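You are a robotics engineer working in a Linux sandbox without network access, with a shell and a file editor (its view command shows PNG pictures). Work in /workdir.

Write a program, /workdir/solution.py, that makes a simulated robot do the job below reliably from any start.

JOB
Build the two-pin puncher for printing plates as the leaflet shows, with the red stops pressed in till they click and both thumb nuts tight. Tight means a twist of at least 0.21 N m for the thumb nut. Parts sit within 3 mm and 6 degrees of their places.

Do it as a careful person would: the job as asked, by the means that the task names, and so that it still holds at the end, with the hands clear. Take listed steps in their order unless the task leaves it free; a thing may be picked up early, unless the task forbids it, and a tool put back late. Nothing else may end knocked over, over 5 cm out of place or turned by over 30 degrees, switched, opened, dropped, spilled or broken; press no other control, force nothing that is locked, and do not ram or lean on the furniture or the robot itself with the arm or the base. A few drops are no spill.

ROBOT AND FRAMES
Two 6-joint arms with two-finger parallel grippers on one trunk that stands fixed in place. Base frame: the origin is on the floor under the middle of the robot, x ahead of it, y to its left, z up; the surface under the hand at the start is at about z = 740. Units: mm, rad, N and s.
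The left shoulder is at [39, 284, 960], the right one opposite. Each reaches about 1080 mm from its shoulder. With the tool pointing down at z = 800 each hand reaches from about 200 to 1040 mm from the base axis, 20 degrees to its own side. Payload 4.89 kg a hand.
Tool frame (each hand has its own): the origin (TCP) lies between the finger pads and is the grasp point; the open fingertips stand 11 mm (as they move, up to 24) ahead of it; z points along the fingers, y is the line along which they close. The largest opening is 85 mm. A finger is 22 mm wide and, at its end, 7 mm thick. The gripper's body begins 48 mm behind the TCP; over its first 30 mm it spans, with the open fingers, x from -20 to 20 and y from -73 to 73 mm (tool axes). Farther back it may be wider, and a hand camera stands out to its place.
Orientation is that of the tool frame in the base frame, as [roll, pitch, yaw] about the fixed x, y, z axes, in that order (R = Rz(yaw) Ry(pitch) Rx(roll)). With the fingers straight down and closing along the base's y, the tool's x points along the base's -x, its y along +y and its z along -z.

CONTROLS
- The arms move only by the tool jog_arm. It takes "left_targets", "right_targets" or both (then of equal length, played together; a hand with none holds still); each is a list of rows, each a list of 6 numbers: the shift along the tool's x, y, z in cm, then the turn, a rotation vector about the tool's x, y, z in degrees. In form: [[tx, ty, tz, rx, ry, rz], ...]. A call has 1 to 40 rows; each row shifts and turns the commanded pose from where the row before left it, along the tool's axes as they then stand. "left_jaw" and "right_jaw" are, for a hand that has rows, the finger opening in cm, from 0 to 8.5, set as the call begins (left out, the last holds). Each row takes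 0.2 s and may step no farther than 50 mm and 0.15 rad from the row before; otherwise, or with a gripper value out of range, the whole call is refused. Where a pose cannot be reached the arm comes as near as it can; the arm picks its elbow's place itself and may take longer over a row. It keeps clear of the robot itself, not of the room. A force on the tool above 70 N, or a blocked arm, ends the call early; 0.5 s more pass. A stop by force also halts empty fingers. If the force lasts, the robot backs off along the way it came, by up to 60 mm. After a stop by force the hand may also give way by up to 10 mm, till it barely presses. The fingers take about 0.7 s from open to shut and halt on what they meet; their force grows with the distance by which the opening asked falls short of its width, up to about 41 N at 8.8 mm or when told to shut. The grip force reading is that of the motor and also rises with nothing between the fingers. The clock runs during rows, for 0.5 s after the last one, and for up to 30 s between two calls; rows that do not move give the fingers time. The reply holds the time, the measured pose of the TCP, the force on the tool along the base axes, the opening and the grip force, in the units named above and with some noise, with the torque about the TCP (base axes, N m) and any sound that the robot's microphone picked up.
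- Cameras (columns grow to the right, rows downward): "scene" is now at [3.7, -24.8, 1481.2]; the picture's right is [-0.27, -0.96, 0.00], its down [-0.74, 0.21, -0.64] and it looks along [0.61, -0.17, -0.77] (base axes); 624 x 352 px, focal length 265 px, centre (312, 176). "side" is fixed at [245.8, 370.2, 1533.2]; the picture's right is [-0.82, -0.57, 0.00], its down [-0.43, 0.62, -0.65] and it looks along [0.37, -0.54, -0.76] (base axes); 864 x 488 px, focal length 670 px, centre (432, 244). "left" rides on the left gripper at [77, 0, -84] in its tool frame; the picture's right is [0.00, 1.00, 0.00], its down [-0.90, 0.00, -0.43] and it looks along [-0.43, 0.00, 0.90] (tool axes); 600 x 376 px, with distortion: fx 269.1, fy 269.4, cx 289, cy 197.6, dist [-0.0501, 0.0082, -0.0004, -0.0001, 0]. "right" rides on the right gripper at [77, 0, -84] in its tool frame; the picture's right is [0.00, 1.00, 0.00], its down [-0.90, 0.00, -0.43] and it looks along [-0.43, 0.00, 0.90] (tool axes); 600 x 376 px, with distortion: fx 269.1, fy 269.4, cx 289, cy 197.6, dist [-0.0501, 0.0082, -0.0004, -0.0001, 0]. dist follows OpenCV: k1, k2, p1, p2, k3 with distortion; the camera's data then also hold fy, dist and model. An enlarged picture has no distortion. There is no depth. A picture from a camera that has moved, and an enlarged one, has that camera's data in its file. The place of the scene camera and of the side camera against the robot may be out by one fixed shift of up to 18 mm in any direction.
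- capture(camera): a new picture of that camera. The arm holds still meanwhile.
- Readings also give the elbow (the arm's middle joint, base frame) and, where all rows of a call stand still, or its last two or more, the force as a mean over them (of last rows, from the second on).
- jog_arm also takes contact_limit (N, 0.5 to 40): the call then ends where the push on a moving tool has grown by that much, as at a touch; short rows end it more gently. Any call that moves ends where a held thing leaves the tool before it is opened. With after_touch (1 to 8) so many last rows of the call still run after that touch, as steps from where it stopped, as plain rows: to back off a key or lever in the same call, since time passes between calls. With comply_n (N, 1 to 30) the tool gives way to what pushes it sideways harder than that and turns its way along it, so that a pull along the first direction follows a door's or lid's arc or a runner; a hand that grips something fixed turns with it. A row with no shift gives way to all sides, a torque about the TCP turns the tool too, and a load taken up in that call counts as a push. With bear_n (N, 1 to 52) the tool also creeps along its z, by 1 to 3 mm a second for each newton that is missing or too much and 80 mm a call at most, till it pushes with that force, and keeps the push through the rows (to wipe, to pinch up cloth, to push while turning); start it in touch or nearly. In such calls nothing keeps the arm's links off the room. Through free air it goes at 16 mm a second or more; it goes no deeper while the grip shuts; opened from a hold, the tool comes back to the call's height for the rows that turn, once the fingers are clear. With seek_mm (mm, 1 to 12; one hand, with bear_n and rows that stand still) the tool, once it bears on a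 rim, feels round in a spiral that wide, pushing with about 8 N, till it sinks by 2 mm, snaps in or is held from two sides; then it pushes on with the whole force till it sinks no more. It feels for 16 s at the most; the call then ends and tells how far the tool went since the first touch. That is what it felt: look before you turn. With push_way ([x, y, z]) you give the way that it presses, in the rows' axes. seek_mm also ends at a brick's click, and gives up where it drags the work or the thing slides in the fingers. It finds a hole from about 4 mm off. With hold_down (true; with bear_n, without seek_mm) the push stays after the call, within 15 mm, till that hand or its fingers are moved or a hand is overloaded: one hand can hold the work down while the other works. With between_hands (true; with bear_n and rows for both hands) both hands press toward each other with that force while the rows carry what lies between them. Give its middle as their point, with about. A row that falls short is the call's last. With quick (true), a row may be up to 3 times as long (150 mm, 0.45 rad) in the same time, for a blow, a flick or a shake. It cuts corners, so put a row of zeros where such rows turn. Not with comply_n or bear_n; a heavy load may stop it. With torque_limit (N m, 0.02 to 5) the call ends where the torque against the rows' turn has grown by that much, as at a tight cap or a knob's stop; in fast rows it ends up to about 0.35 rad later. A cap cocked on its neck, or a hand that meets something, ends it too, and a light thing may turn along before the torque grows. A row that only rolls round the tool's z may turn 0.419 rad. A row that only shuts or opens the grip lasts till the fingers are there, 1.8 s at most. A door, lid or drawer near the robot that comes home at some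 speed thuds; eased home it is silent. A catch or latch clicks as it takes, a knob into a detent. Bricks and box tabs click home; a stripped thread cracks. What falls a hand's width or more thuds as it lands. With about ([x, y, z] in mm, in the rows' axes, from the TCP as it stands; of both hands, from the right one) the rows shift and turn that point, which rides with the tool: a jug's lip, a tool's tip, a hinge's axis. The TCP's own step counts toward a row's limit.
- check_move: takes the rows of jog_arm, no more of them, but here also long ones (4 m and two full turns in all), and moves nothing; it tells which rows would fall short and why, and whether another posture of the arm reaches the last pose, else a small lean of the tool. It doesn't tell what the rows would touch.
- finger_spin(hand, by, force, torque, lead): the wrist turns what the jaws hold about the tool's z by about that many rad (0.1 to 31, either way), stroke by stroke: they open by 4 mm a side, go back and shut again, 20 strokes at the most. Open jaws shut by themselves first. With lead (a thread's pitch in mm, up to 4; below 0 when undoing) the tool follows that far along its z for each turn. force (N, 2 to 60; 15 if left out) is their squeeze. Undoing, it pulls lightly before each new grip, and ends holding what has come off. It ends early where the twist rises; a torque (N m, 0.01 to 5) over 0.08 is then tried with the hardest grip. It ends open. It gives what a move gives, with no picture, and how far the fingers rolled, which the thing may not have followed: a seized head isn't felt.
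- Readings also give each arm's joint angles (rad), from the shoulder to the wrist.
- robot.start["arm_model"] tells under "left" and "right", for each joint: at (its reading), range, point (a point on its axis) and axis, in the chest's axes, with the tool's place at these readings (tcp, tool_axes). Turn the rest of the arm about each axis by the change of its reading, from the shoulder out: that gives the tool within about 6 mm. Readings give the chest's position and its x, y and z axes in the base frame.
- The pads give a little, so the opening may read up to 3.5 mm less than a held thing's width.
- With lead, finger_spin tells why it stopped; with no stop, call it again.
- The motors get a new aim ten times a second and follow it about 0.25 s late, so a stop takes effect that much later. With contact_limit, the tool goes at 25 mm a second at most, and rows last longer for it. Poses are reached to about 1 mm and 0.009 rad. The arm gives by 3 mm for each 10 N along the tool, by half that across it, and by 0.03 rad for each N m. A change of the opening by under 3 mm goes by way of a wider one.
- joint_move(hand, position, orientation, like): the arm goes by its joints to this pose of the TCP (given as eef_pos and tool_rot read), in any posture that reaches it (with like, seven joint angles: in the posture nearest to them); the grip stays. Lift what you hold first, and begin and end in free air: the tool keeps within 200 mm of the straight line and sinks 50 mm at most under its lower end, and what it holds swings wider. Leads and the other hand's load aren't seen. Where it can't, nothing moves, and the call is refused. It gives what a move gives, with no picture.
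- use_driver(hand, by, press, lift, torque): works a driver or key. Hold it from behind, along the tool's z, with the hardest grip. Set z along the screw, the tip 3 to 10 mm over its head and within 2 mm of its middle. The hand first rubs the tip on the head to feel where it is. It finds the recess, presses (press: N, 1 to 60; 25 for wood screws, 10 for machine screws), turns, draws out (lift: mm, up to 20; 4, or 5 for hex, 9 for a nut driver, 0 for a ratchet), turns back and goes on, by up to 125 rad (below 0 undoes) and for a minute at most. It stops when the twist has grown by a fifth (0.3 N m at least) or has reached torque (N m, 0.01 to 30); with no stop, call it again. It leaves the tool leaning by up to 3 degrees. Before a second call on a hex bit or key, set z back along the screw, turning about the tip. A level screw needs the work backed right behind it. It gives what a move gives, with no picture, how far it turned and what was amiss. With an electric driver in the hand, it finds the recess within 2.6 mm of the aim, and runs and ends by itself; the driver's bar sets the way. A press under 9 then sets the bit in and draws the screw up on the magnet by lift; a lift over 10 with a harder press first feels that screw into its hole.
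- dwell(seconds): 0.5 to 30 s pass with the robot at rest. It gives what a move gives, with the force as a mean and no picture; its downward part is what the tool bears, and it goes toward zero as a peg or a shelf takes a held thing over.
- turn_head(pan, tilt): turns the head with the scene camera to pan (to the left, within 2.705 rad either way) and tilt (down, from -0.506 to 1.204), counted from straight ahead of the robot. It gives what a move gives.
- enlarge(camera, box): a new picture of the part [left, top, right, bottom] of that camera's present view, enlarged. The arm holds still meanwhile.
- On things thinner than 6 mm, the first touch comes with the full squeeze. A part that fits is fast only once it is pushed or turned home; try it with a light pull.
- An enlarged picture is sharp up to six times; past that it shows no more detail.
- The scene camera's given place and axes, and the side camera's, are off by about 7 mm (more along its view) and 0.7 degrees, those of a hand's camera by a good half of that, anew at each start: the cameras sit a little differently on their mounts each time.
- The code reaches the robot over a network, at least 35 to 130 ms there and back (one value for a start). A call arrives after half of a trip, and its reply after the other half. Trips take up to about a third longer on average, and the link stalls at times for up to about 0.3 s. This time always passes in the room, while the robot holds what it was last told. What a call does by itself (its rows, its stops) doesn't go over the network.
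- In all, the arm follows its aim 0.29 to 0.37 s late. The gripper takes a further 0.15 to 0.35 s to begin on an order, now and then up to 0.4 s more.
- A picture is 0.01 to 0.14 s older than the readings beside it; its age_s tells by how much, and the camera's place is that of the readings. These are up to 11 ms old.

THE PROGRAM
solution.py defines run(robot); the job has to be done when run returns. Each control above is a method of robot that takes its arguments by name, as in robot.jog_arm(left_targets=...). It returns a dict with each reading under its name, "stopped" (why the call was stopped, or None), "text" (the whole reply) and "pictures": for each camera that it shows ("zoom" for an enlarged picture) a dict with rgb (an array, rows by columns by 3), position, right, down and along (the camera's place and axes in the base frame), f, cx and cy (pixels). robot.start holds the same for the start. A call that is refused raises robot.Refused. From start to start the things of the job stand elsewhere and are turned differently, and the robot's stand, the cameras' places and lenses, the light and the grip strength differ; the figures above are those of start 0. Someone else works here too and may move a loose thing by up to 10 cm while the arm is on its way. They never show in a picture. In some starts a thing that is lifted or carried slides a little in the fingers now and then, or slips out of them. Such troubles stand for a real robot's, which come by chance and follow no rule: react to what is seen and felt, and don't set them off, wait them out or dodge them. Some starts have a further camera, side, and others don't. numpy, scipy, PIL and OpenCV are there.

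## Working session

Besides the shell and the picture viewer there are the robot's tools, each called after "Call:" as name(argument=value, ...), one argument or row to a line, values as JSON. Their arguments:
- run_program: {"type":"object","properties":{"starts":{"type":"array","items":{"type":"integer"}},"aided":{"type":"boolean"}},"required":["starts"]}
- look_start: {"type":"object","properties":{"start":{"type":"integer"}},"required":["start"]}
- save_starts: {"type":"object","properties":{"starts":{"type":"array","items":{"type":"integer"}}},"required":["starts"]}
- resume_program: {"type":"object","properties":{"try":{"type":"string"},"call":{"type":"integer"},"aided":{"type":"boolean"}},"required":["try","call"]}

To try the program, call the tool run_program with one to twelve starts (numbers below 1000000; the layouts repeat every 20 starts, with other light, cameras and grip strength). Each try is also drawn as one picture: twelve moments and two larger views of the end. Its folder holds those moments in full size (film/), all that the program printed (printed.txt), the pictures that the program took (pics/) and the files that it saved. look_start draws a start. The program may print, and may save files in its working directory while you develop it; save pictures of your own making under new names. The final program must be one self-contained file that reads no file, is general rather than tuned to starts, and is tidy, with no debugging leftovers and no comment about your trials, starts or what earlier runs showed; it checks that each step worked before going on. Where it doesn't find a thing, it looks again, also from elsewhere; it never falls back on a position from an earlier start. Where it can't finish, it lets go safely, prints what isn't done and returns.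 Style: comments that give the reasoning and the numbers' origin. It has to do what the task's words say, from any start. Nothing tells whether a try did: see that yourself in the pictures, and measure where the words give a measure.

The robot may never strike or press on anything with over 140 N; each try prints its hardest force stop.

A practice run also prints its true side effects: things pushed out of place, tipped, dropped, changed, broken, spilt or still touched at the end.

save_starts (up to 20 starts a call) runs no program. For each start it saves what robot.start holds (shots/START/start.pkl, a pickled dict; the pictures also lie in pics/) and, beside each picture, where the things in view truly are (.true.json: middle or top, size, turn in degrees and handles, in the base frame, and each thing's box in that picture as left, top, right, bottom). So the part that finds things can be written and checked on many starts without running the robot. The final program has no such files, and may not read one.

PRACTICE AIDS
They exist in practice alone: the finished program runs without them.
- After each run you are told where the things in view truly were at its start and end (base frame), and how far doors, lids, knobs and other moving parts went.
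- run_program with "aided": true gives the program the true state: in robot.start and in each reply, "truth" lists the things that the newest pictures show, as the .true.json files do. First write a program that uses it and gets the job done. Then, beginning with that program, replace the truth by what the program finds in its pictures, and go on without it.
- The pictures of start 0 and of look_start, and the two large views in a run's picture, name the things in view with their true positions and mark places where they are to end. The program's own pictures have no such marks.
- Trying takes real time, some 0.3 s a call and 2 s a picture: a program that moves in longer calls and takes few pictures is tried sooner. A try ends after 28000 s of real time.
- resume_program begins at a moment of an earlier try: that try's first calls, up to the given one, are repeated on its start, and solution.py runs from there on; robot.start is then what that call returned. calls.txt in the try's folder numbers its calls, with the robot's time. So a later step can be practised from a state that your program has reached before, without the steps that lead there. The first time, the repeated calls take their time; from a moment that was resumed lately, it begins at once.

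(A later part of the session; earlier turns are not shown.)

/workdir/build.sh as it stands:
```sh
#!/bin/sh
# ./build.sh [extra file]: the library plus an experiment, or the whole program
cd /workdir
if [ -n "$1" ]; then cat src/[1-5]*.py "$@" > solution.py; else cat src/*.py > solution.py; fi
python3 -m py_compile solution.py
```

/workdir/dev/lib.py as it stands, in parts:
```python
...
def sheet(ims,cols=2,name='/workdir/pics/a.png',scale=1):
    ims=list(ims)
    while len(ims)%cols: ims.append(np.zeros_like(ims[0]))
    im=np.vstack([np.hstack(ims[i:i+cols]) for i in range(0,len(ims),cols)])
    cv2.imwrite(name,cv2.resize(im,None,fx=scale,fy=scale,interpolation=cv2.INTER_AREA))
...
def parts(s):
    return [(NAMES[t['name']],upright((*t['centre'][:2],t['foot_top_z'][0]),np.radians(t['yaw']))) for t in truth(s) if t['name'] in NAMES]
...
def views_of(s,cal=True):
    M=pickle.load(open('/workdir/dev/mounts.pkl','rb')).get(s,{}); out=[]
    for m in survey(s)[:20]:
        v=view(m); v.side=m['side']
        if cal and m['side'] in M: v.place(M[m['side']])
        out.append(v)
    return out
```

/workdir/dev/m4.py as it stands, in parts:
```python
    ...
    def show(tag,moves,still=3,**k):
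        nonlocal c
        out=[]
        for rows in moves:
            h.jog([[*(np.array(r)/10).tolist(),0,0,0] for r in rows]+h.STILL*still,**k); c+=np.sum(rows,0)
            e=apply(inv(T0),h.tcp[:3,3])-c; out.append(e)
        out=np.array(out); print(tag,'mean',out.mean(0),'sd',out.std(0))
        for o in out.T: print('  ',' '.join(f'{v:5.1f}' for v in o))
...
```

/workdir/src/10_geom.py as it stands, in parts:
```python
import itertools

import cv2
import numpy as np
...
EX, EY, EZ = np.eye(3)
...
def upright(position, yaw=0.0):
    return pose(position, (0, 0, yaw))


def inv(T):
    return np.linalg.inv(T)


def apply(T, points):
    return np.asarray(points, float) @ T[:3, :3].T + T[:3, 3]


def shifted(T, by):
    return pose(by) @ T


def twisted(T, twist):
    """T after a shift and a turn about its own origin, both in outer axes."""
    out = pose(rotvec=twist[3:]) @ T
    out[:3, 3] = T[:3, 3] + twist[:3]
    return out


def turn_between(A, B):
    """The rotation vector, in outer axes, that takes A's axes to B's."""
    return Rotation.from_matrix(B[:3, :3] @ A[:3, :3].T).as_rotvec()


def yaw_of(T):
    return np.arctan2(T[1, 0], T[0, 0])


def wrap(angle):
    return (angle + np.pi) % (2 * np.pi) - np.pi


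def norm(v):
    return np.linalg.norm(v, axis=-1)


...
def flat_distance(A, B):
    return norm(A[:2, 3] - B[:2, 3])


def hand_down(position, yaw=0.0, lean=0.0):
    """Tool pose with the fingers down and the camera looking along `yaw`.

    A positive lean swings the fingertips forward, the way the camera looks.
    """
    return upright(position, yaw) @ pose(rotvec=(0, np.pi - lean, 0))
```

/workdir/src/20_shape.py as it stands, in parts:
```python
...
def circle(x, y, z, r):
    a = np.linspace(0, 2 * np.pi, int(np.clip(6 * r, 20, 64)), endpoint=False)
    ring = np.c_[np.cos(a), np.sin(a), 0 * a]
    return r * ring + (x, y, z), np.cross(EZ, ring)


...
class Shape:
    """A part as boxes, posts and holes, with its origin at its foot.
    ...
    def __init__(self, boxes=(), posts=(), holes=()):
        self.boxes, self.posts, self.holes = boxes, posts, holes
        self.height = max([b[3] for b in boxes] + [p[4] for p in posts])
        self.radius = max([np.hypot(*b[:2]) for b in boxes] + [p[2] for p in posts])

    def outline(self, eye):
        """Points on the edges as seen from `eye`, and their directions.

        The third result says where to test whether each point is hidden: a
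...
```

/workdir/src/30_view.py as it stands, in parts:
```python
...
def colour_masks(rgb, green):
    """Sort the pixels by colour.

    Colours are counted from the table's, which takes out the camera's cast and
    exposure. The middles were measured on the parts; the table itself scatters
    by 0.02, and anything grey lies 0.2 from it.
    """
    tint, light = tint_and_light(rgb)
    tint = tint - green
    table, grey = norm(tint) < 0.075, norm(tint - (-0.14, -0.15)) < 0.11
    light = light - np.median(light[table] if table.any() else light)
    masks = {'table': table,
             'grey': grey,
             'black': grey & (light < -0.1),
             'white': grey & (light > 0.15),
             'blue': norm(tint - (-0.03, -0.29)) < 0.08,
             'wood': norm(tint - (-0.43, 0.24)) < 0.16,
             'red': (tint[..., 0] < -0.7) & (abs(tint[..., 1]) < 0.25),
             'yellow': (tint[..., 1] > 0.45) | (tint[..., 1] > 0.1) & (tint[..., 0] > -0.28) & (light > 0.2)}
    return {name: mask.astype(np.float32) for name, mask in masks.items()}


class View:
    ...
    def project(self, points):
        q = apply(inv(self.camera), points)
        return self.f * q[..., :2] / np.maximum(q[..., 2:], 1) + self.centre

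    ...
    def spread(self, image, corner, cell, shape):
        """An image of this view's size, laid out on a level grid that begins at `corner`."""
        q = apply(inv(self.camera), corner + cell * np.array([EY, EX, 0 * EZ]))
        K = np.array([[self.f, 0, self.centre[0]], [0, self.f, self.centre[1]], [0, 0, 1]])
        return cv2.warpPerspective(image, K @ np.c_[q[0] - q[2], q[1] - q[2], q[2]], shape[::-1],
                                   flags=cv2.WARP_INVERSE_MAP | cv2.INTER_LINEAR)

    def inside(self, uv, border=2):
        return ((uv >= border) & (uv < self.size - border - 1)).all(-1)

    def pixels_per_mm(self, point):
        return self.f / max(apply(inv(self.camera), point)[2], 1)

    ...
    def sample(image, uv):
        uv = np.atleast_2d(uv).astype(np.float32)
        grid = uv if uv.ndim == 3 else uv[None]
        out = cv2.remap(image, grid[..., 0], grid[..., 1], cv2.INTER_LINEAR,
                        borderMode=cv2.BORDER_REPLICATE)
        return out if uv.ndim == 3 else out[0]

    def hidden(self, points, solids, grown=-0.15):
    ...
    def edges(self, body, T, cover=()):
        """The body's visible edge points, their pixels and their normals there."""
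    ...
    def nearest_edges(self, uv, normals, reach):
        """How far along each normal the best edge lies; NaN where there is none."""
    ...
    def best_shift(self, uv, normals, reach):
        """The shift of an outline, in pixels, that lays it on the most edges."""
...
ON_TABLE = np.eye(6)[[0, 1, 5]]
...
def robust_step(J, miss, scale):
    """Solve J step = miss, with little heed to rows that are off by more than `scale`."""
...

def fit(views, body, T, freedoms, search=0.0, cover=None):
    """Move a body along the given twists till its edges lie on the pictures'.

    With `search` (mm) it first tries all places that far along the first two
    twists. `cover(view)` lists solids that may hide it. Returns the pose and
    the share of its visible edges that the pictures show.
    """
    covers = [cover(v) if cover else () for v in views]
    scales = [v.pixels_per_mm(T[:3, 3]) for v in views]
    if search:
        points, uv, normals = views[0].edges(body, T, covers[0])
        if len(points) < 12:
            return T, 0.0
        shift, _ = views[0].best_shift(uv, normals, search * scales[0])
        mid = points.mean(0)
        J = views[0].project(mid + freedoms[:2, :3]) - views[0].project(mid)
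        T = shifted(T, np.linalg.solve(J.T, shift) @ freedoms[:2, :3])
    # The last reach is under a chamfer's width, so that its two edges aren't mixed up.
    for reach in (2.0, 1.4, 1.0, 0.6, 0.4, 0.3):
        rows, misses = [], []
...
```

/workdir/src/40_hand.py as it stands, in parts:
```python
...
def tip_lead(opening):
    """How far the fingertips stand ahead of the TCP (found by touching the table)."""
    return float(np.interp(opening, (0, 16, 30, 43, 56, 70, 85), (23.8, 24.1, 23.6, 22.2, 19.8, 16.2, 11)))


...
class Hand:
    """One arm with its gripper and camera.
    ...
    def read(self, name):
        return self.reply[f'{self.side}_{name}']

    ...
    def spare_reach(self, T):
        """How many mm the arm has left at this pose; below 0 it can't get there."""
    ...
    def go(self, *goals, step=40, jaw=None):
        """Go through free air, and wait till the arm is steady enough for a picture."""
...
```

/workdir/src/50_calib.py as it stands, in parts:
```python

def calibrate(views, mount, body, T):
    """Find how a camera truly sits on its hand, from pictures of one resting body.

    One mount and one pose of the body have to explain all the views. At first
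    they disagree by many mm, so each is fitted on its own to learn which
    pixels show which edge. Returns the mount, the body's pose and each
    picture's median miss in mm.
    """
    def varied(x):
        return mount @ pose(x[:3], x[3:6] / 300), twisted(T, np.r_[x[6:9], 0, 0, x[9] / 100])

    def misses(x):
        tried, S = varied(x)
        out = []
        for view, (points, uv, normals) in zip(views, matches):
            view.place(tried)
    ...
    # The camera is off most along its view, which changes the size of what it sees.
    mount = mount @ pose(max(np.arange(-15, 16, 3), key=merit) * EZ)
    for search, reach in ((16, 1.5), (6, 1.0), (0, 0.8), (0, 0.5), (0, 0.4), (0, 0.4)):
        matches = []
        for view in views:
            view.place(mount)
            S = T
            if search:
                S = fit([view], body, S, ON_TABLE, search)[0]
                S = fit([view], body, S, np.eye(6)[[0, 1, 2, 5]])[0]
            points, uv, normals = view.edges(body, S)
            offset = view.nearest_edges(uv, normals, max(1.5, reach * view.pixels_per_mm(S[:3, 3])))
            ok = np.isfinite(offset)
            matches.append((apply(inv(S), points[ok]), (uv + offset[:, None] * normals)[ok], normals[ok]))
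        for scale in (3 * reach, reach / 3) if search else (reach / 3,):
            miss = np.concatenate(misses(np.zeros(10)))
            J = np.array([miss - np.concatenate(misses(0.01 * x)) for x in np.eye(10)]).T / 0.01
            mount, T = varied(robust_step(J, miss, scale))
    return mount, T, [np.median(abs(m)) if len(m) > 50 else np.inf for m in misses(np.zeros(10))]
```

View /workdir/pics/a.png

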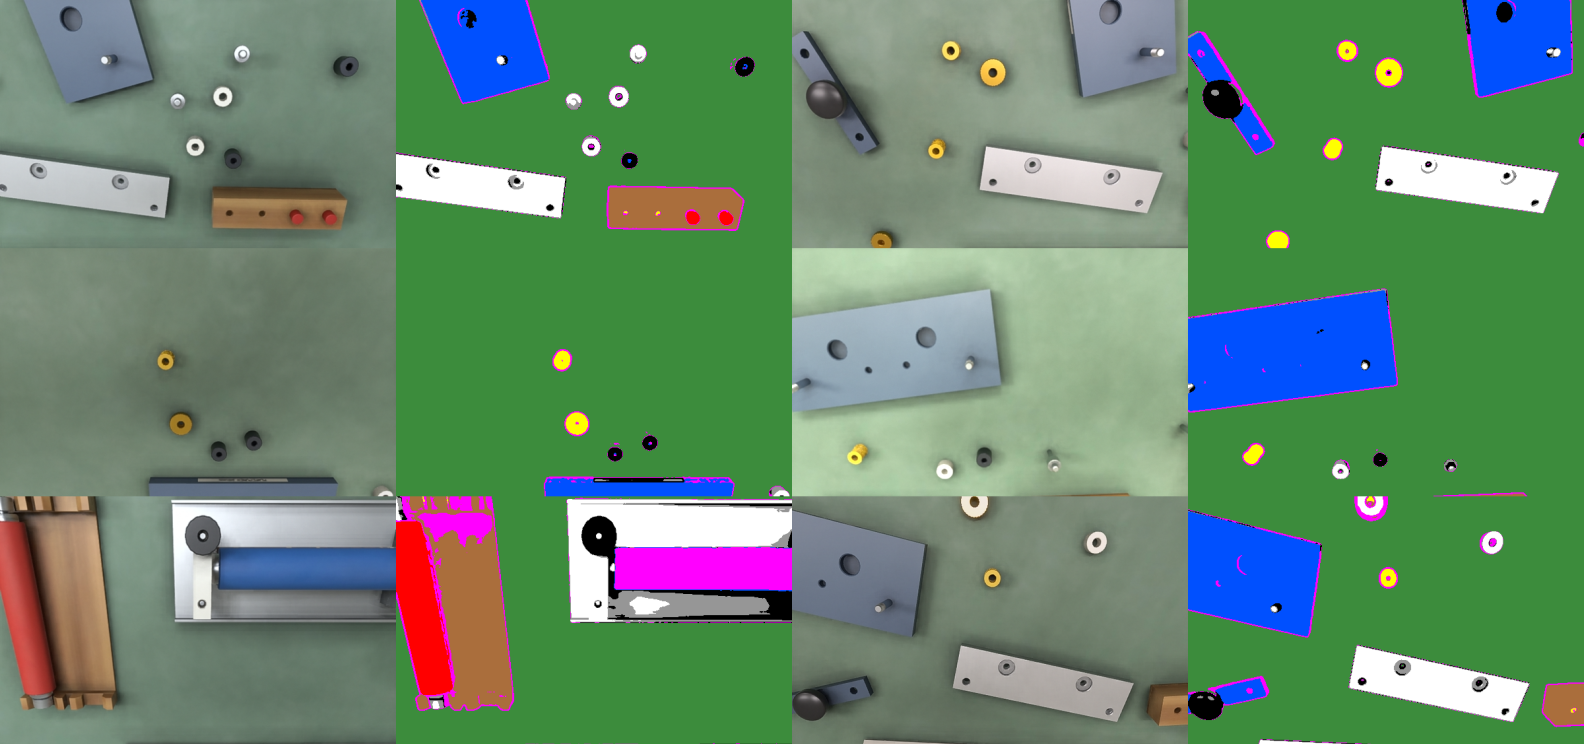

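```bash
cd /workdir && cat > src/25_parts.py <<'E'

# -------------------------------------------------------------- the parts
# All sizes were measured in close pictures of the kit, the seats by touch.

TABLE = 740.0


def pair(x, y, *rest):
    return [(x, y, *rest), (-x, y, *rest)]


class Kind(NamedTuple):
    name: str
    shape: Shape
    colour: str            # of its widest face, as colour_masks names it
    seats: list = []       # where its foot belongs, in the base's frame
    rise: float = 0.0      # how far over the seat it meets its hole or stud
    width: float = 0.0     # where it is gripped
    tips: float = 0.0      # height of the fingertips over its foot
    ground: str = 'table'  # the colour round it at the start
    foot: float = TABLE    # the height that it stands on at the start


BASE = Kind('base', Shape(boxes=[(125, 50, 0, 20)], posts=pair(95, 17, 4, 18, 61, 1.1),
                          holes=pair(50, -12, 10.4, 20, 0.8) + pair(22, 14, 3.3, 20, 0.8)), 'blue')
BLOCK = Kind('block', Shape(boxes=[(80, 20, 0, 38)]), 'wood')
DIE = Kind('die', Shape(posts=[(0, 0, 10, 0, 21.2, 0.75)], holes=[(0, 0, 3.3, 21.2, 0.75)]),
           'black', pair(50, -12, 10), rise=10, width=20, tips=12.7)
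STOP = Kind('red stop', Shape(posts=[(0, 0, 6.9, 7.5, 20.5, 0.2), (0, 0, 3, 0, 8.5, 0)]),
            'red', pair(22, 14, 12.5), rise=7.5, width=14, tips=10.5, ground='wood', foot=TABLE + 30.5)
SPACER = Kind('spacer', Shape(posts=[(0, 0, 10.5, 0, 15, 0.6)], holes=[(0, 0, 4.4, 15, 0.65)]),
              'white', pair(95, 17, 20), rise=41, width=21, tips=3)
PLATE = Kind('guide plate', Shape(boxes=[(110, 28, 0, 13)],
                                  holes=pair(95, 16, 4.4, 13, 0.7) + pair(50, -13, 9.2, 13, 0.7)),
             'white', [(0, 1, 35)], rise=26, width=56, tips=2.5)
NUT = Kind('thumb nut', Shape(posts=[(0, 0, 14, 5, 14, 0.6), (0, 0, 8, 0, 6, 0)], holes=[(0, 0, 4.4, 14, 0.6)]),
           'brass', pair(95, 17, 48), rise=13, width=28, tips=4)
SPRING = Kind('spring', Shape(posts=[(0, 0, 8.8, 22.3, 23.7, 0), (0, 0, 8.1, 1.4, 22.3, 0), (0, 0, 8.8, 0, 1.4, 0)],
                              holes=[(0, 0, 4.2, 23.7, 0)]),
              'yellow', pair(50, -12, 43), rise=5, width=17.6, tips=7)
PIN = Kind('pin', Shape(posts=[(0, 0, 8, 30.3, 43, 0.5), (0, 0, 3.15, 0, 31.5, 0.7), (0, 0, 4, 41.8, 51.8, 0.9)]),
           'grey', pair(50, -12, 36.4), rise=30.3, width=16, tips=32)
BAR = Kind('press bar', Shape(boxes=[(68, 12, 0, 13)], posts=[(0, 0, 19.7, 24.5, 37, 1.3), (0, 0, 8, 12, 25, 0)],
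                              holes=pair(50, 0, 4.7, 13, 0)),
           'blue', [(0, -12, 79.4)], rise=9, width=40, tips=22)

LEAFLET_ORDER = [DIE, STOP, SPACER, PLATE, NUT, SPRING, PIN, BAR]


def body_of(kind):
    return [(kind.shape, np.eye(4))]
E
python3 - <<'E'
p='/workdir/src/10_geom.py'; s=open(p).read()
s=s.replace("import itertools\n","import itertools\nfrom typing import NamedTuple\n")
open(p,'w').write(s)
p='/workdir/src/30_view.py'; s=open(p).read()
s=s.replace("""    return {name: mask.astype""","""    # Seen from straight above, a nut glares white.
    masks['brass'] = masks['yellow'] | masks['white'] & (light > 0.35)
    return {name: mask.astype""")
open(p,'w').write(s)
E
cat > src/55_find.py <<'E'

# ---------------------------------------------------------- finding things

def face_of(shape):
    """Half length, half width, corner radius and height of a shape's widest top face."""
    if shape.boxes:
        return *shape.boxes[0][:2], 0, shape.boxes[0][3]
    return 0, 0, shape.posts[0][2], shape.posts[0][4]


def sweep(views, kind, foot, low, high):
    """Places where a thing of this kind may stand, as (score, pose), the best first.

    All pictures are laid out at the height of its top face. There they agree:
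    the face has its colour and a band round it the ground's. The score is the
    product of those two shares, so a picture on a leaflet scores nothing.
    """
    hx, hy, round_by, height = face_of(kind.shape)
    cell = 4.0 if hx else 2.0
    size = tuple(np.ceil((np.array(high) - low) / cell).astype(int))
    corner = np.r_[low, foot + height]
    sums = sum(v.spread(np.dstack([v.colours[kind.colour], v.colours[kind.ground], 1 + 0 * v.colours['table']]),
                        corner, cell, size) for v in views)
    shares = sums / np.maximum(sums[..., 2:], 0.5)
    n = int((np.hypot(hx, hy) + round_by + 10) / cell)
    grid = cell * np.stack(np.mgrid[-n:n + 1, -n:n + 1], -1)
    best, yaws = np.zeros(size), np.zeros(size)
    for yaw in np.radians(np.arange(0, 180, 2.5)) if hx else [0.0]:
        beyond = abs(grid @ upright((0, 0, 0), yaw)[:2, :2]) - (hx, hy)
        out = norm(np.maximum(beyond, 0)) + np.minimum(beyond.max(-1), 0) - round_by
        face, band = np.clip(0.5 - (out + 1) / cell, 0, 1), np.clip(0.5 + (cell - abs(out - 1.5 - cell)) / cell, 0, 1)
        score = np.prod([cv2.filter2D(shares[..., i], -1, w / w.sum(), borderType=cv2.BORDER_CONSTANT)
                         for i, w in enumerate((face, band))], 0)
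        yaws[score > best] = yaw
        best = np.maximum(best, score)
    found = []
    while best.max() > 0.2 and len(found) < 8:
        at = np.unravel_index(best.argmax(), size)
        found.append((best[at], upright((*(corner[:2] + cell * np.array(at)), foot), yaws[at])))
        cv2.circle(best, (int(at[1]), int(at[0])), int(max(hx, 20) / cell), 0, -1)
    return found
E
cat > dev/s6.py <<'E'
exec(open('/workdir/dev/lib.py').read())
import time
from multiprocessing import Pool
KN={'base':BASE,'die':DIE,'stop':STOP,'spacer':SPACER,'plate':PLATE,'nut':NUT,'spring':SPRING,'pin':PIN,'bar':BAR,'block':BLOCK}
def one(s):
    V=views_of(s,cal=len(sys.argv)<2); P=parts(s); rows=[]; t=time.time()
    for k,kind in KN.items():
        for sc,T in sweep(V,kind,kind.foot,(150,-800),(1100,800)):
            d,j=min((flat_distance(T,X),j) for j,(kk,X) in enumerate(P))
            near=P[j][0] if d<12 else None
            dy=abs(wrap(2*(yaw_of(T)-yaw_of(P[j][1])))/2)
            rows.append((s,k,sc,near,d,np.degrees(dy),T[:2,3]))
    return rows,time.time()-t
cv2.setNumThreads(1)
with Pool(2) as p: R=p.map(one,range(20))
rows=sum((r[0] for r in R),[]); print('time',max(r[1] for r in R))
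for k in KN:
    tr=[r for r in rows if r[1]==k and r[3]==k]; fa=sorted([r for r in rows if r[1]==k and r[3]!=k],key=lambda r:-r[2])
    if tr: print(k,len(tr),'score',np.sort([r[2] for r in tr])[[0,1,2,len(tr)//2,-1]],'err',max(r[4] for r in tr).round(1),max(r[5] for r in tr).round(1) if KN[k].shape.boxes else '')
    by={}
    for r in fa: by.setdefault(r[3],[]).append(r)
    for n,l in by.items(): print('    ',k,'on',n,len(l),[(r[0],round(float(r[2]),2),*([] if n else r[6].astype(int).tolist())) for r in l[:3]], round(float(l[min(len(l)-1,19)][2]),2))
E
time OMP_NUM_THREADS=1 python3 dev/s6.py
```

```text
time 9.426551580429077
base 20 score [0.67 0.67 0.69 0.75 0.83] err 2.8 1.5
     base on None 46 [(18, 0.39, 406, -160), (4, 0.39, 570, -460), (6, 0.39, 666, -112)] 0.37
die 40 score [0.61 0.65 0.68 0.85 0.93] err 4.2 
     die on None 116 [(9, 0.51, 654, 728), (8, 0.41, 856, -220), (9, 0.41, 734, -524)] 0.33
     die on bar 1 [(14, 0.37)] 0.37
     die on pin 1 [(15, 0.23)] 0.23
stop 40 score [0.75 0.76 0.77 0.81 0.92] err 4.2 
     stop on None 120 [(13, 0.38, 670, 476), (5, 0.37, 730, 476), (4, 0.35, 708, 250)] 0.3
spacer 40 score [0.53 0.55 0.55 0.6  0.65] err 4.2 
     spacer on None 120 [(3, 0.49, 884, -234), (13, 0.48, 892, -526), (13, 0.48, 728, -30)] 0.46
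plate 20 score [0.79 0.82 0.83 0.86 0.89] err 4.2 1.5
     plate on None 140 [(1, 0.49, 798, -644), (6, 0.47, 842, -596), (13, 0.44, 810, -544)] 0.41
nut 40 score [0.53 0.58 0.6  0.72 0.82] err 2.0 
     nut on spring 40 [(10, 0.72), (2, 0.71), (7, 0.71)] 0.65
     nut on spacer 39 [(6, 0.5), (8, 0.49), (10, 0.48)] 0.43
     nut on None 41 [(13, 0.45, 890, -530), (10, 0.44, 716, -226), (13, 0.43, 886, 234)] 0.37
spring 40 score [0.51 0.55 0.56 0.62 0.67] err 3.2 
     spring on nut 41 [(0, 0.42), (18, 0.41), (2, 0.41)] 0.37
     spring on None 46 [(15, 0.42, 554, -258), (13, 0.41, 558, -12), (3, 0.41, 712, -252)] 0.31
pin 40 score [0.68 0.84 0.89 0.97 1.  ] err 2.2 
     pin on die 12 [(15, 0.92), (19, 0.83), (17, 0.81)] 0.42
     pin on None 100 [(15, 0.63, 708, -226), (17, 0.63, 872, -224), (2, 0.57, 684, -24)] 0.53
     pin on spacer 8 [(3, 0.54), (8, 0.54), (0, 0.53)] 0.43
bar 20 score [0.45 0.46 0.47 0.49 0.56] err 3.6 1.5
     bar on None 136 [(16, 0.5, 542, -132), (16, 0.5, 326, -208), (4, 0.5, 558, -456)] 0.48
     bar on base 4 [(1, 0.31), (5, 0.31), (9, 0.3)] 0.3
     block on None 159 [(9, 0.61, 706, 116), (0, 0.57, 794, 100), (10, 0.54, 694, 92)] 0.47
     block on stop 1 [(4, 0.39)] 0.39
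real	1m59.687s
user	3m25.290s
sys	0m10.025s
```

```bash
cd /workdir && cat > src/55_find.py <<'E'

# ---------------------------------------------------------- finding things

def stencils(shape, cell, yaw):
    """Weights for a shape's widest top face and for a band round it, on a level grid."""
    n = int((shape.radius + 10) / cell)
    xy = cell * np.stack(np.mgrid[-n:n + 1, -n:n + 1], -1) @ upright((0, 0, 0), yaw)[:2, :2]
    if shape.boxes:
        out = (abs(xy) - shape.boxes[0][:2]).max(-1)
        # A knob or a stud hides some of both.
        counts = np.all([norm(xy - p[:2]) > p[2] + 8 for p in shape.posts], 0)
    else:
        out = norm(xy) - shape.radius
        counts = np.all([norm(xy) > h[2] + 1 for h in shape.holes], 0)
    face = counts * np.clip(0.5 - (out + 1) / cell, 0, 1)
    band = counts * np.clip(1.5 - abs(out - 1.5 - cell) / cell, 0, 1)
    return face / face.sum(), band / band.sum()


def sweep(views, kind, foot, low, high, taken=()):
    """The best places for a thing of this kind between two corners, as (score, pose).

    All pictures are laid out at the height of its top face. There they agree:
    the face has its colour and a band round it the ground's. The band counts
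    twice, so the rim of something larger or a picture on a leaflet scores little.
    Places within the `taken` solids are left out.
    """
    shape = kind.shape
    cell, level = (4.0, shape.boxes[0][3]) if shape.boxes else (2.0, shape.posts[0][4])
    size = tuple(np.ceil((np.array(high) - low) / cell).astype(int))
    corner = np.r_[low, foot + level]
    sums = sum(v.spread(np.dstack([v.colours[kind.colour], v.colours[kind.ground], np.ones_like(v.colours['table'])]),
                        corner, cell, size) for v in views)
    shares = cv2.split(sums / np.maximum(sums[..., 2:], 0.5))
    best, yaws = np.zeros(size), np.zeros(size)
    for yaw in np.radians(np.arange(0, 180, 2.5)) if shape.boxes else [0.0]:
        face, band = (cv2.filter2D(share, -1, weights, borderType=cv2.BORDER_CONSTANT)
                      for share, weights in zip(shares, stencils(shape, cell, yaw)))
        score = face * band ** 2
        yaws[score > best] = yaw
        best = np.maximum(best, score)
    found = []
    while best.max() > 0.1 and len(found) < 4:
        at = np.unravel_index(best.argmax(), size)
        T = upright((*(corner[:2] + cell * np.array(at)), foot), yaws[at])
        if all(other.distance(apply(inv(S), [T[:3, 3] + 10 * EZ]))[0] > 6 for other, S in taken):
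            found.append((best[at], T))
        cv2.circle(best, (int(at[1]), int(at[0])), int(shape.radius / cell) + 4, 0, -1)
    return found
E
python3 - <<'E'
p='/workdir/src/20_shape.py'; s=open(p).read()
s=s.rstrip('\n')+'''

    def distance(self, points):
        """How far points lie from the solid; below 0 inside it."""
        x, y, z = np.transpose(points)
        gaps = [(abs(x) - hx, abs(y) - hy, np.maximum(z0 - z, z - z1)) for hx, hy, z0, z1 in self.boxes]
        gaps += [(np.hypot(x - px, y - py) - r, np.maximum(z0 - z, z - z1)) for px, py, r, z0, z1, _ in self.posts]
        return np.min([norm(np.maximum(g, 0).T) + np.minimum(np.max(g, 0), 0) for g in gaps], 0)

'''
open(p,'w').write(s)
E
cat > dev/s6.py <<'E'
exec(open('/workdir/dev/lib.py').read())
import time
from multiprocessing import Pool
KN={'base':BASE,'plate':PLATE,'bar':BAR,'stop':STOP,'block':BLOCK,'die':DIE,'spring':SPRING,'spacer':SPACER,'nut':NUT,'pin':PIN}
def one(s):
    V=views_of(s,cal=len(sys.argv)<2); P=parts(s); rows=[]; t=time.time(); taken=[]
    for k,kind in KN.items():
        F=sweep(V,kind,kind.foot,(150,-800),(1100,800),taken); n=max(1,len(kind.seats))
        taken+=[(kind.shape,T) for sc,T in F[:n]]
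        for i,(sc,T) in enumerate(F):
            d,j=min((flat_distance(T,X),j) for j,(kk,X) in enumerate(P))
            near=P[j][0] if d<12 else None
            if k=='block' and i==0: near='block'
            dy=abs(wrap(2*(yaw_of(T)-yaw_of(P[j][1])))/2)
            rows.append((s,k,sc,near,d,np.degrees(dy),T[:2,3]))
    return rows,time.time()-t
cv2.setNumThreads(1)
with Pool(2) as p: R=p.map(one,range(20))
rows=sum((r[0] for r in R),[]); print('time',max(r[1] for r in R))
for k in KN:
    tr=[r for r in rows if r[1]==k and r[3]==k]; fa=sorted([r for r in rows if r[1]==k and r[3]!=k],key=lambda r:-r[2])
    if tr: print(k,len(tr),'score',np.sort([r[2] for r in tr])[[0,1,2,len(tr)//2,-1]],'err',max(r[4] for r in tr).round(1),max(r[5] for r in tr).round(1) if KN[k].shape.boxes else '')
    by={}
    for r in fa: by.setdefault(r[3],[]).append(r)
    for n,l in by.items(): print('    ',k,'on',n,len(l),[(r[0],round(float(r[2]),2),*([] if n else r[6].astype(int).tolist())) for r in l[:3]], round(float(l[min(len(l)-1,19)][2]),2))
E
time OMP_NUM_THREADS=1 python3 dev/s6.py
```

```text
time 9.116739273071289
base 20 score [0.47 0.47 0.49 0.57 0.71] err 2.8 1.5
     base on None 53 [(18, 0.26, 382, -156), (6, 0.26, 666, -136), (4, 0.25, 590, -468)] 0.22
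plate 20 score [0.67 0.73 0.74 0.78 0.85] err 4.2 1.5
     plate on None 60 [(1, 0.32, 798, -644), (6, 0.31, 846, -592), (2, 0.31, 674, -256)] 0.27
bar 20 score [0.55 0.58 0.58 0.64 0.73] err 3.6 1.5
     bar on None 59 [(9, 0.34, 730, -624), (14, 0.34, 954, -536), (14, 0.34, 798, -432)] 0.31
     bar on pin 1 [(8, 0.22)] 0.22
stop 40 score [0.58 0.59 0.6  0.66 0.85] err 4.2 
     stop on None 40 [(4, 0.26, 538, 294), (4, 0.26, 706, 294), (14, 0.24, 740, 292)] 0.19
block 20 score [0.26 0.27 0.28 0.31 0.43] err 196.9 76.5
     block on None 59 [(3, 0.29, 570, 376), (13, 0.28, 570, 468), (0, 0.28, 570, 328)] 0.25
     block on stop 1 [(7, 0.24)] 0.24
die 40 score [0.55 0.6  0.67 0.83 0.93] err 4.2 
     die on None 28 [(9, 0.31, 654, 730), (0, 0.2, 682, -438), (6, 0.19, 530, -294)] 0.13
     die on pin 12 [(6, 0.2), (5, 0.2), (15, 0.19)] 0.12
spring 40 score [0.28 0.31 0.32 0.4  0.46] err 3.2 
     spring on None 35 [(15, 0.2, 558, -278), (3, 0.2, 720, -266), (14, 0.2, 734, -54)] 0.18
     spring on nut 5 [(10, 0.18), (0, 0.18), (16, 0.17)] 0.17
spacer 40 score [0.45 0.47 0.47 0.59 0.69] err 4.2 
     spacer on None 37 [(4, 0.28, 660, 718), (9, 0.26, 1016, -388), (2, 0.25, 660, 508)] 0.22
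     spacer on pin 3 [(17, 0.25), (6, 0.24), (10, 0.23)] 0.23
nut 40 score [0.37 0.44 0.44 0.56 0.69] err 1.4 
     nut on None 40 [(4, 0.24, 656, 716), (13, 0.22, 890, -528), (13, 0.22, 886, 234)] 0.19
pin 40 score [0.6  0.72 0.81 0.96 0.99] err 2.2 
     pin on None 40 [(4, 0.38, 644, 706), (7, 0.36, 918, -282), (18, 0.36, 846, -658)] 0.31
real	1m42.431s
user	3m2.240s
sys	0m4.211s
```

```bash
cd /workdir && cat > dev/m6.py <<'E'

def run(robot):
    H={s:Hand(robot,s) for s in('left','right')}
    def park(h): h.go(shifted(h.aim,(0,0,max(0,1050-h.aim[2,3]))),hand_down((350,620*h.outward,1070)))
    park(H['right']); h=H['left']
    def chk(*goals):
        path=[h.aim]+list(goals); moves=[inv(A)@B for A,B in zip(path,path[1:])]
        r=robot.check_move(left_targets=[[*(M[:3,3]/10).tolist(),*np.degrees(turn_between(np.eye(4),M)).tolist()] for M in moves])
        return r
    r=chk(hand_down((500,0,900))); print({k:v for k,v in r.items() if k not in('pictures',)})
    r=chk(hand_down((500,0,900)),hand_down((347,-401,950),0.4)); print({k:v for k,v in r.items() if k not in('pictures',)})
    r=chk(hand_down((1100,0,900))); print(r['text'])
    for y in(-200,-300,-350,-400,-450):
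        line=''
        for x in(300,350,400,450,500,600):
            for z in(780,950):
                T=hand_down((x,y,z)); r=chk(hand_down((500,0,950)),T); line+=f" {x}/{z}:{h.spare_reach(T):.0f}:{len(r['text'])}"
        print(y,line)
E
./build.sh dev/m6.py
```

```text
(no output)
```

Call:
run_program(
  starts=[4],
)

```text
start 4: the program ran to its end; ended at 10 s after 64 calls; force stops 0; side effects: none; picture: runs/016_start4/film.png
truly, at the start (base frame, mm): punch base middle [445.0, -433.0, 770.0], turned 168.0 degrees; guide plate middle [513.0, -91.0, 746.0], turned -61.0 degrees; punch die middle [547.0, 155.0, 750.0], turned -16.0 degrees; spacer middle [640.0, -188.0, 747.0], turned -61.0 degrees; die spring middle [696.0, -309.0, 752.0], turned 166.0 degrees; punch pin middle [639.0, 56.0, 766.0], turned -61.0 degrees; punch die middle [811.0, 143.0, 750.0], turned -94.0 degrees; spacer middle [389.0, 169.0, 747.0], turned -43.0 degrees; die spring middle [633.0, -103.0, 752.0], turned -17.0 degrees; punch pin middle [745.0, -101.0, 766.0], turned 37.0 degrees; press bar middle [701.0, -467.0, 760.0], turned -7.0 degrees; back stop middle [707.0, 101.0, 780.0], turned 87.0 degrees; thumb nut middle [435.0, -291.0, 747.0], turned -7.0 degrees; back stop middle [705.0, 61.0, 780.0], turned 87.0 degrees; thumb nut middle [639.0, -372.0, 747.0], turned 89.0 degrees; pin block middle [704.0, 41.0, 759.0], turned -93.0 degrees
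truly, at the end (base frame, mm): punch base middle [445.0, -433.0, 770.0], turned 168.0 degrees; guide plate middle [513.0, -91.0, 746.0], turned -61.0 degrees; punch die middle [547.0, 155.0, 750.0], turned -16.0 degrees; spacer middle [640.0, -188.0, 747.0], turned -61.0 degrees; die spring middle [696.0, -309.0, 752.0], turned 166.0 degrees; punch pin middle [639.0, 56.0, 766.0], turned -61.0 degrees; punch die middle [811.0, 143.0, 750.0], turned -94.0 degrees; spacer middle [389.0, 169.0, 747.0], turned -43.0 degrees; die spring middle [633.0, -103.0, 752.0], turned -17.0 degrees; punch pin middle [745.0, -101.0, 766.0], turned 37.0 degrees; press bar middle [701.0, -467.0, 760.0], turned -7.0 degrees; back stop middle [707.0, 101.0, 780.0], turned 87.0 degrees; thumb nut middle [435.0, -291.0, 747.0], turned -7.0 degrees; back stop middle [705.0, 61.0, 780.0], turned 87.0 degrees; thumb nut middle [639.0, -372.0, 747.0], turned 89.0 degrees; pin block middle [704.0, 41.0, 759.0], turned -93.0 degrees
{'stopped': None, 'text': 'every row is in reach', 'every row is in reach': ''}
{'stopped': None, 'text': 'every row is in reach', 'every row is in reach': ''}
left hand would fall short: row 1 (row 1: joint 3 at its end (1 is at the shoulder); short by 242.0 mm and 0.0 rad; no clear posture reaches the last pose from here)
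-200  300/780:262:21 300/950:219:21 350/780:242:21 350/950:200:21 400/780:219:21 400/950:179:21 450/780:194:21 450/950:155:21 500/780:166:21 500/950:128:21 600/780:103:21 600/950:69:21
-300  300/780:167:21 300/950:129:230 350/780:149:21 350/950:113:21 400/780:129:21 400/950:94:21 450/780:106:21 450/950:72:21 500/780:81:21 500/950:48:21 600/780:24:21 600/950:-6:242
-350  300/780:119:231 300/950:84:230 350/780:102:21 350/950:68:21 400/780:83:21 400/950:50:21 450/780:62:21 450/950:29:21 500/780:38:21 500/950:6:21 600/780:-16:240 600/950:-46:240
-400  300/780:70:234 300/950:38:155 350/780:55:21 350/950:23:21 400/780:37:21 400/950:5:21 450/780:16:21 450/950:-14:240 500/780:-6:239 500/950:-36:240 600/780:-58:164 600/950:-86:164
-450  300/780:22:234 300/950:-9:164 350/780:7:21 350/950:-23:240 400/780:-10:240 400/950:-40:240 450/780:-29:240 450/950:-58:240 500/780:-51:164 500/950:-79:164 600/780:-100:165 600/950:-127:165
```

```bash
cd /workdir && grep -l truly -r runs/016_start4 ; ls runs/016_start4 runs/016_start4/film; head -c 600 runs/016_start4/calls.txt; grep -h -i "spin\|rolled" runs/013*/printed.txt | head -8 | cut -c1-420; grep -rh "heard" runs/01[0-3]*/printed.txt | head -3 | cut -c1-300
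```

```text
runs/016_start4/solution.py
runs/016_start4:
calls.txt
film
film.png
pics
printed.txt
solution.py
trace.txt

runs/016_start4/film:
00_0s.png
01_0s.png
02_0s.png
03_5s.png
04_5s.png
05_5s.png
06_5s.png
07_5s.png
08_5s.png
09_10s.png
10_10s.png
11_10s.png
1 3.1 s jog_arm
2 3.2 s check_move
3 3.3 s check_move
4 3.4 s check_move
5 3.5 s check_move
6 3.6 s check_move
7 3.7 s check_move
8 3.8 s check_move
9 3.9 s check_move
10 4.0 s check_move
11 4.1 s check_move
12 4.2 s check_move
13 4.3 s check_move
14 4.4 s check_move
15 4.5 s check_move
16 4.7 s check_move
17 4.7 s check_move
18 4.8 s check_move
19 5.0 s check_move
20 5.0 s check_move
21 5.2 s check_move
22 5.3 s check_move
23 5.4 s check_move
24 5.5 s check_move
25 5.6 s check_move
26 5.7 s check_move
27 5.8 s check_move
28 5.9 s check_move
29 6.0 s check_move
30 6.1 s check_move
31 6.2 s che  #78 t127.3 l jog_arm [('left_targets', 5), ('bear_n', 10), ('seek_mm', 3)] -> [634.4 -61.9 786. ] w13.4 g43.7 F[0.9, 0.2, 0.4] M[0.1, -0.03, -0.01] {'the left tool went since the first touch': [-0.2, 0.8, -5.9], 'heard': 'snap', 'stopped in row 5 (left hand)': 'it sank and bears again, or is held 
  #99 t158.4 l jog_arm [('left_targets', 9), ('contact_limit', 8)] -> [634.1 -18.2 787.2] w13.8 g43.6 F[0.4, 1.1, -1.1] M[0.03, 0.01, 0.01] {'heard': 'snap', 'stopped in row 9 (left hand)': "the force on the tool changed by as much as was asked; the commanded pose now lies on the row's line, as far 
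```

```bash
cd /workdir && python3 - <<'E'
p='src/25_parts.py'; s=open(p).read()
s=s.replace('''    colour: str            # of its widest face, as colour_masks names it
    seats: list = []       # where its foot belongs, in the base's frame
    rise: float = 0.0      # how far over the seat it meets its hole or stud
    width: float = 0.0     # where it is gripped
    tips: float = 0.0      # height of the fingertips over its foot
    ground: str = 'table'  # the colour round it at the start
    foot: float = TABLE    # the height that it stands on at the start
''','''    colour: str            # of its widest face, as colour_masks names it
    least: float           # score in `sweep`, midway between the part's and its look-alikes'
    seats: list = []       # where its foot belongs, in the base's frame
    rise: float = 0.0      # how far over the seat it meets its hole or stud
    width: float = 0.0     # where it is gripped
    tips: float = 0.0      # height of the fingertips over its foot
    turns: tuple = tuple(np.radians(range(0, 360, 15)))  # the hand's yaws that fit it
    ground: str = 'table'  # the colour round it at the start
    foot: float = TABLE    # the height that it stands on at the start
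''')
s=s.replace("0.8)), 'blue')\nBLOCK = Kind('block', Shape(boxes=[(80, 20, 0, 38)]), 'wood')\n","0.8)),\n            'blue', 0.33)\n")
s=s.replace("'black', pair","'black', 0.4, pair").replace("'red', pair","'red', 0.4, pair").replace("'white', pair","'white', 0.33, pair")
s=s.replace("'white', [(0, 1, 35)], rise=26, width=56, tips=2.5)","'white', 0.45, [(0, 1, 35)], rise=26, width=56, tips=2.5, turns=(0, np.pi))")
s=s.replace("'brass', pair","'brass', 0.3, pair").replace("'yellow', pair","'yellow', 0.22, pair").replace("'grey', pair","'grey', 0.48, pair")
s=s.replace("'blue', [(0, -12, 79.4)], rise=9, width=40, tips=22)","'blue', 0.42, [(0, -12, 79.4)], rise=9, width=40, tips=22, turns=(np.pi / 2, -np.pi / 2))")
s=s.replace("TABLE = 740.0\n","TABLE = 740.0\nAREA = np.array([(150, -800), (1100, 800)])  # corners of the table's part that the arms reach\n")
s=s.replace("LEAFLET_ORDER = [DIE, STOP, SPACER, PLATE, NUT, SPRING, PIN, BAR]\n","""LEAFLET_ORDER = [DIE, STOP, SPACER, PLATE, NUT, SPRING, PIN, BAR]
# The surest first: a spring could pass for a nut and a die for a pin, not the other way round.
SEARCH_ORDER = [PLATE, BAR, STOP, DIE, SPRING, SPACER, NUT, PIN]
""")
open(p,'w').write(s)

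p='src/20_shape.py'; s=open(p).read()
s=s.replace('''        self.radius = max([np.hypot(*b[:2]) for b in boxes] + [p[2] for p in posts])
''','''        self.radius = max([np.hypot(*b[:2]) for b in boxes] + [p[2] for p in posts])
        # The first solid is the widest; the finder goes by its top face.
        hx, hy, self.face = (*boxes[0][:2], boxes[0][3]) if boxes else (self.radius, self.radius, posts[0][4])
        self.corners = np.array(list(itertools.product((-hx, hx), (-hy, hy), (0, self.height))))
''')
open(p,'w').write(s)

p='src/30_view.py'; s=open(p).read()
s=s.replace('''    twists. `cover(view)` lists solids that may hide it. Returns the pose and
    the share of its visible edges that the pictures show.
    """
    covers = [cover(v) if cover else () for v in views]
    scales = [v.pixels_per_mm(T[:3, 3]) for v in views]
    if search:
        points, uv, normals = views[0].edges(body, T, covers[0])
''','''    twists. `cover` lists solids that may hide it. Returns the pose and the share
    of its edges that the picture shows, for the flat shift that they bear out
    least: a plate's long sides alone don't tell where it is.
    """
    scale = view.pixels_per_mm(T[:3, 3])
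    if search:
        points, uv, normals = view.edges(body, T, cover)
''')
i=s.index('def fit(')
s=s[:i]+'''def fit(view, body, T, freedoms, search=0.0, cover=()):
    """Move a body along the given twists till its edges lie on the picture's.

    With `search` (mm) it first tries all places that far along the first two
    twists. `cover` lists solids that may hide it. Returns the pose and the share
    of its edges that the picture shows, in the direction where that is least:
    a plate's long sides alone don't tell where it is.
    """
    scale = view.pixels_per_mm(T[:3, 3])
    if search:
        points, uv, normals = view.edges(body, T, cover)
        if len(points) < 12:
            return T, 0.0
        shift, _ = view.best_shift(uv, normals, search * scale)
        mid = points.mean(0)
        J = view.project(mid + freedoms[:2, :3]) - view.project(mid)
        T = shifted(T, np.linalg.solve(J.T, shift) @ freedoms[:2, :3])
    # A long body may be turned by 2 degrees. The last reach is under a chamfer's
    # width, so that its two edges aren't mixed up.
    for reach in [5.0, 3.0] * (body[0][0].radius > 50) + [2.0, 1.4, 1.0, 0.6, 0.4, 0.3]:
        points, uv, normals = view.edges(body, T, cover)
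        if len(points) < 12:
            return T, 0.0
        moved = [view.project(points + 1e-3 * (t[:3] + np.cross(t[3:], points - T[:3, 3]))) for t in freedoms]
        J = ((np.array(moved) - uv) * normals).sum(-1).T * 1e3 / scale
        miss = view.nearest_edges(uv, normals, max(1.5, reach * scale)) / scale
        seen = np.isfinite(miss)
        if seen.sum() < 12:
            return T, 0.0
        T = twisted(T, robust_step(J[seen], miss[seen], reach / 3) @ freedoms)
    shown, wanted = normals[seen].T @ normals[seen], normals.T @ normals + np.eye(2)
    return T, np.linalg.eigvals(np.linalg.solve(wanted, shown)).real.min()

'''
open(p,'w').write(s)

p='src/50_calib.py'; s=open(p).read()
s=s.replace("def calibrate(views, mount, body, T):","def calibrate(views, mount, body, T, known):")
s=s.replace('''    One mount and one pose of the body have to explain all the views. At first
    they disagree by many mm, so each is fitted on its own to learn which
    pixels show which edge. Returns the mount, the body's pose and each
    picture's median miss in mm.
''','''    One mount and, unless it is `known`, one place of the body on the table have
    to explain all the views. At first they disagree by many mm, so each is
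    fitted on its own to learn which pixels show which edge. Returns the mount,
    the body's pose and the median miss in mm.
''')
s=s.replace("twisted(T, np.r_[x[6:9], 0, 0, x[9] / 100])","T if known else twisted(T, x[6:] * (1, 1, 0.01) @ ON_TABLE)")
s=s.replace("        return out\n","        return np.concatenate(out)\n")
s=s.replace("fit([view],","fit(view,")
s=s.replace("miss = np.concatenate(misses(np.zeros(10)))","miss = misses(np.zeros(9))").replace("np.array([miss - np.concatenate(misses(0.01 * x)) for x in np.eye(10)])","np.array([miss - misses(0.01 * x) for x in np.eye(9)])")
s=s.replace("[np.median(abs(m)) if len(m) > 50 else np.inf for m in misses(np.zeros(10))]","np.median(abs(misses(np.zeros(9))))")
open(p,'w').write(s)

p='src/55_find.py'; s=open(p).read()
s=s.replace("cell, level = (4.0, shape.boxes[0][3]) if shape.boxes else (2.0, shape.posts[0][4])","cell = 4.0 if shape.boxes else 2.0").replace("foot + level]","foot + shape.face]")
s=s.replace("def sweep(views, kind, foot, low, high, taken=()):","def sweep(views, kind, area, taken=()):").replace("size = tuple(np.ceil((np.array(high) - low) / cell).astype(int))","size = tuple(np.ceil((area[1] - area[0]) / cell).astype(int))").replace("np.r_[low, foot + shape.face]","np.r_[area[0], kind.foot + shape.face]").replace("np.array(at)), foot)","np.array(at)), kind.foot)")
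s=s.replace('The best places for a thing of this kind between two corners, as (score, pose).','Where things of this kind stand between two corners, the surest first.')
s=s.replace("while best.max() > 0.1 and len(found) < 4:","while best.max() > kind.least:").replace("found.append((best[at], T))","found.append(facing(views, kind, T) if shape.boxes else T)")
s=s.replace('''def sweep(''','''def facing(views, kind, T):
    """A long part's pose, finer and the right way round, which only its holes tell."""
    def shown(view):
        return view.inside(view.project(apply(T, kind.shape.outline(1e3 * EZ)[0]))).mean()

    ways = [[fit(view, body_of(kind), T @ upright((0, 0, 0), turn), ON_TABLE, 8)
             for view in sorted(views, key=shown)[::-1][:2]] for turn in (0, np.pi)]
    return max(ways, key=lambda fits: sum(share for _, share in fits))[0][0]


def colour_share(view, kind, T):
    """How much of the top face has the part's colour in this picture."""
    face = stencils(kind.shape, 2.0, 0.0)[0]
    xy = 2.0 * (np.argwhere(face > face.max() / 2) - len(face) // 2)
    uv = view.project(apply(T, np.c_[xy, np.full(len(xy), kind.shape.face)]))
    uv = uv[view.inside(uv)]
    return view.sample(view.colours[kind.colour], uv).mean() if len(uv) else 0.0


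def sweep(''')
open(p,'w').write(s)
E
cat > src/57_room.py <<'E'


# --------------------------------------------------------- what is in the way

class Room:
    """The other things on the table, as far as the pictures can't rule them out.

    A ray that meets the table or a known part has gone through air, and things
    are solid from the table up. What no ray clears counts as 290 mm high, a
    little over the leaflets, which are the tallest things here.
    """

    CELL, LEVELS = 5.0, np.arange(10, 300, 10)

    def __init__(self, views, solids):
        size = tuple(((AREA[1] - AREA[0]) / self.CELL).astype(int))
        clear = []
        for view in views:
            mask = view.colours['table'].copy()
            for shape, T in solids:
                uv = view.project(apply(T, shape.corners))
                if view.inside(uv, -150).any():
                    outline = cv2.convexHull(uv.astype(np.int32))
                    cv2.fillConvexPoly(mask, outline, 1)
                    cv2.polylines(mask, [outline], True, 1, 15)
            clear.append(cv2.erode(mask, np.ones((3, 3), np.uint8)))
        free = np.zeros(size, bool)
        free[:int(150 / self.CELL)] = True  # the floor between robot and table
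        self.gaps = []
        for level in self.LEVELS:
            for view, mask in zip(views, clear):
                free |= view.spread(mask, np.r_[AREA[0], TABLE + level], self.CELL, size) > 0.9
            self.gaps.append(self.CELL * (cv2.distanceTransform(free.astype(np.uint8), cv2.DIST_L2, 5) - 0.5))
        self.gaps = np.array(self.gaps + [np.full(size, 1e3)])

    def gap(self, points):
        """How far sideways each point is from anything that comes up to 10 mm under it."""
        cell = np.c_[(points[:, 2] - TABLE) / 10 - 2, (points[:, :2] - AREA[0]) / self.CELL + 0.5]
        return self.gaps[tuple(np.clip(cell.astype(int), 0, np.array(self.gaps.shape) - 1).T)]


def hand_hull(opening):
    """Slices of points through the fingers, the gripper and the camera, in the tool frame.

    A finger is 7 mm thick at its end and 24 from 22 mm up, where its links begin.
    """
    lead = tip_lead(opening)
    slices = [(0, lead - back, 11, opening / 2 + thick)
              for back, thick in ((0, 7), (11, 7), (22, 24), (33, 24), (45, 33), (58, 38))]
    slices += [(0, -48, 20, 73), (0, -65, 20, 73), (0, -85, 40, 60), (0, -120, 45, 45), (0, -170, 50, 50),
               (85, -65, 30, 30), (85, -105, 30, 30)]
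    grid = np.array(list(itertools.product(np.linspace(-1, 1, 3), np.linspace(-1, 1, 9), [0])))
    return np.array([grid * (hx, hy, 0) + (x, 0, z) for x, z, hx, hy in slices])


def crowding(slices, room, solids, margin):
    """A cost that grows as slices of points come nearer than `margin` to anything."""
    points = slices.reshape(-1, 3)
    gap = room.gap(points) if room else np.full(len(points), margin)
    for shape, T in solids:
        if norm(points[0] - T[:3, 3]) < shape.radius + 180:
            gap = np.minimum(gap, shape.distance(apply(inv(T), points)))
    return (np.maximum(margin - gap.reshape(len(slices), -1).min(1), 0) ** 2).sum()

E
cat > dev/s7.py <<'E'
exec(open('/workdir/dev/lib.py').read())
import time
from multiprocessing import Pool
KN={'base':BASE,'plate':PLATE,'bar':BAR,'stop':STOP,'die':DIE,'spring':SPRING,'spacer':SPACER,'nut':NUT,'pin':PIN}
def one(s):
    V=views_of(s,cal=len(sys.argv)<2); P=parts(s); t=time.time(); taken=[]; txt=''
    for k,kind in KN.items():
        F=sweep(V,kind,AREA,taken); n=max(1,len(kind.seats))
        if len(F)!=n: txt+=f' {k}:n={len(F)}'
        for T in F[:n]:
            taken.append((kind.shape,T))
            d,X=min(((flat_distance(T,X),X) for kk,X in P if kk==k),key=lambda a:a[0])
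            dy=np.degrees(wrap(yaw_of(T)-yaw_of(X))) if k!='bar' else np.degrees(wrap(2*(yaw_of(T)-yaw_of(X))))/2
            if d>3 or kind.shape.boxes and abs(dy)>1.5: txt+=f' {k}:{d:.1f},{dy:.1f}'
    t1=time.time(); room=Room(V,taken); H=(room.gaps[:-1]<0).sum(0)
    im=cv2.applyColorMap((H*8.7).astype(np.uint8),cv2.COLORMAP_JET); im[H==0]=255
    for sh,T in taken: cv2.polylines(im,[cv2.convexHull(((apply(T,sh.corners)[:,1::-1]-AREA[0,::-1])/5).astype(np.int32))],True,(0,0,0))
    return f'{s}{txt} t{t1-t:.0f}+{time.time()-t1:.1f}',im[::-1,::-1]
cv2.setNumThreads(1)
with Pool(2) as p: R=p.map(one,range(20))
print(' | '.join(r[0] for r in R)); sheet([r[1] for r in R],4,scale=1.2)
E
time OMP_NUM_THREADS=1 python3 dev/s7.py uncal
```

```text
multiprocessing.pool.RemoteTraceback: 
"""
Traceback (most recent call last):
  File "/workdir/dev/s7.py", line 8, in one
    F=sweep(V,kind,AREA,taken); n=max(1,len(kind.seats))
  File "<string>", line 66, in sweep
  File "<string>", line 25, in facing
  File "<string>", line 174, in fit
TypeError: can't multiply sequence by non-int of type 'numpy.bool'
"""

The above exception was the direct cause of the following exception:

Traceback (most recent call last):
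  File "/workdir/dev/s7.py", line 20, in <module>
    with Pool(2) as p: R=p.map(one,range(20))
                         ~~~~~^^^^^^^^^^^^^^^
TypeError: can't multiply sequence by non-int of type 'numpy.bool'

real	0m19.838s
user	0m31.523s
sys	0m3.104s
```

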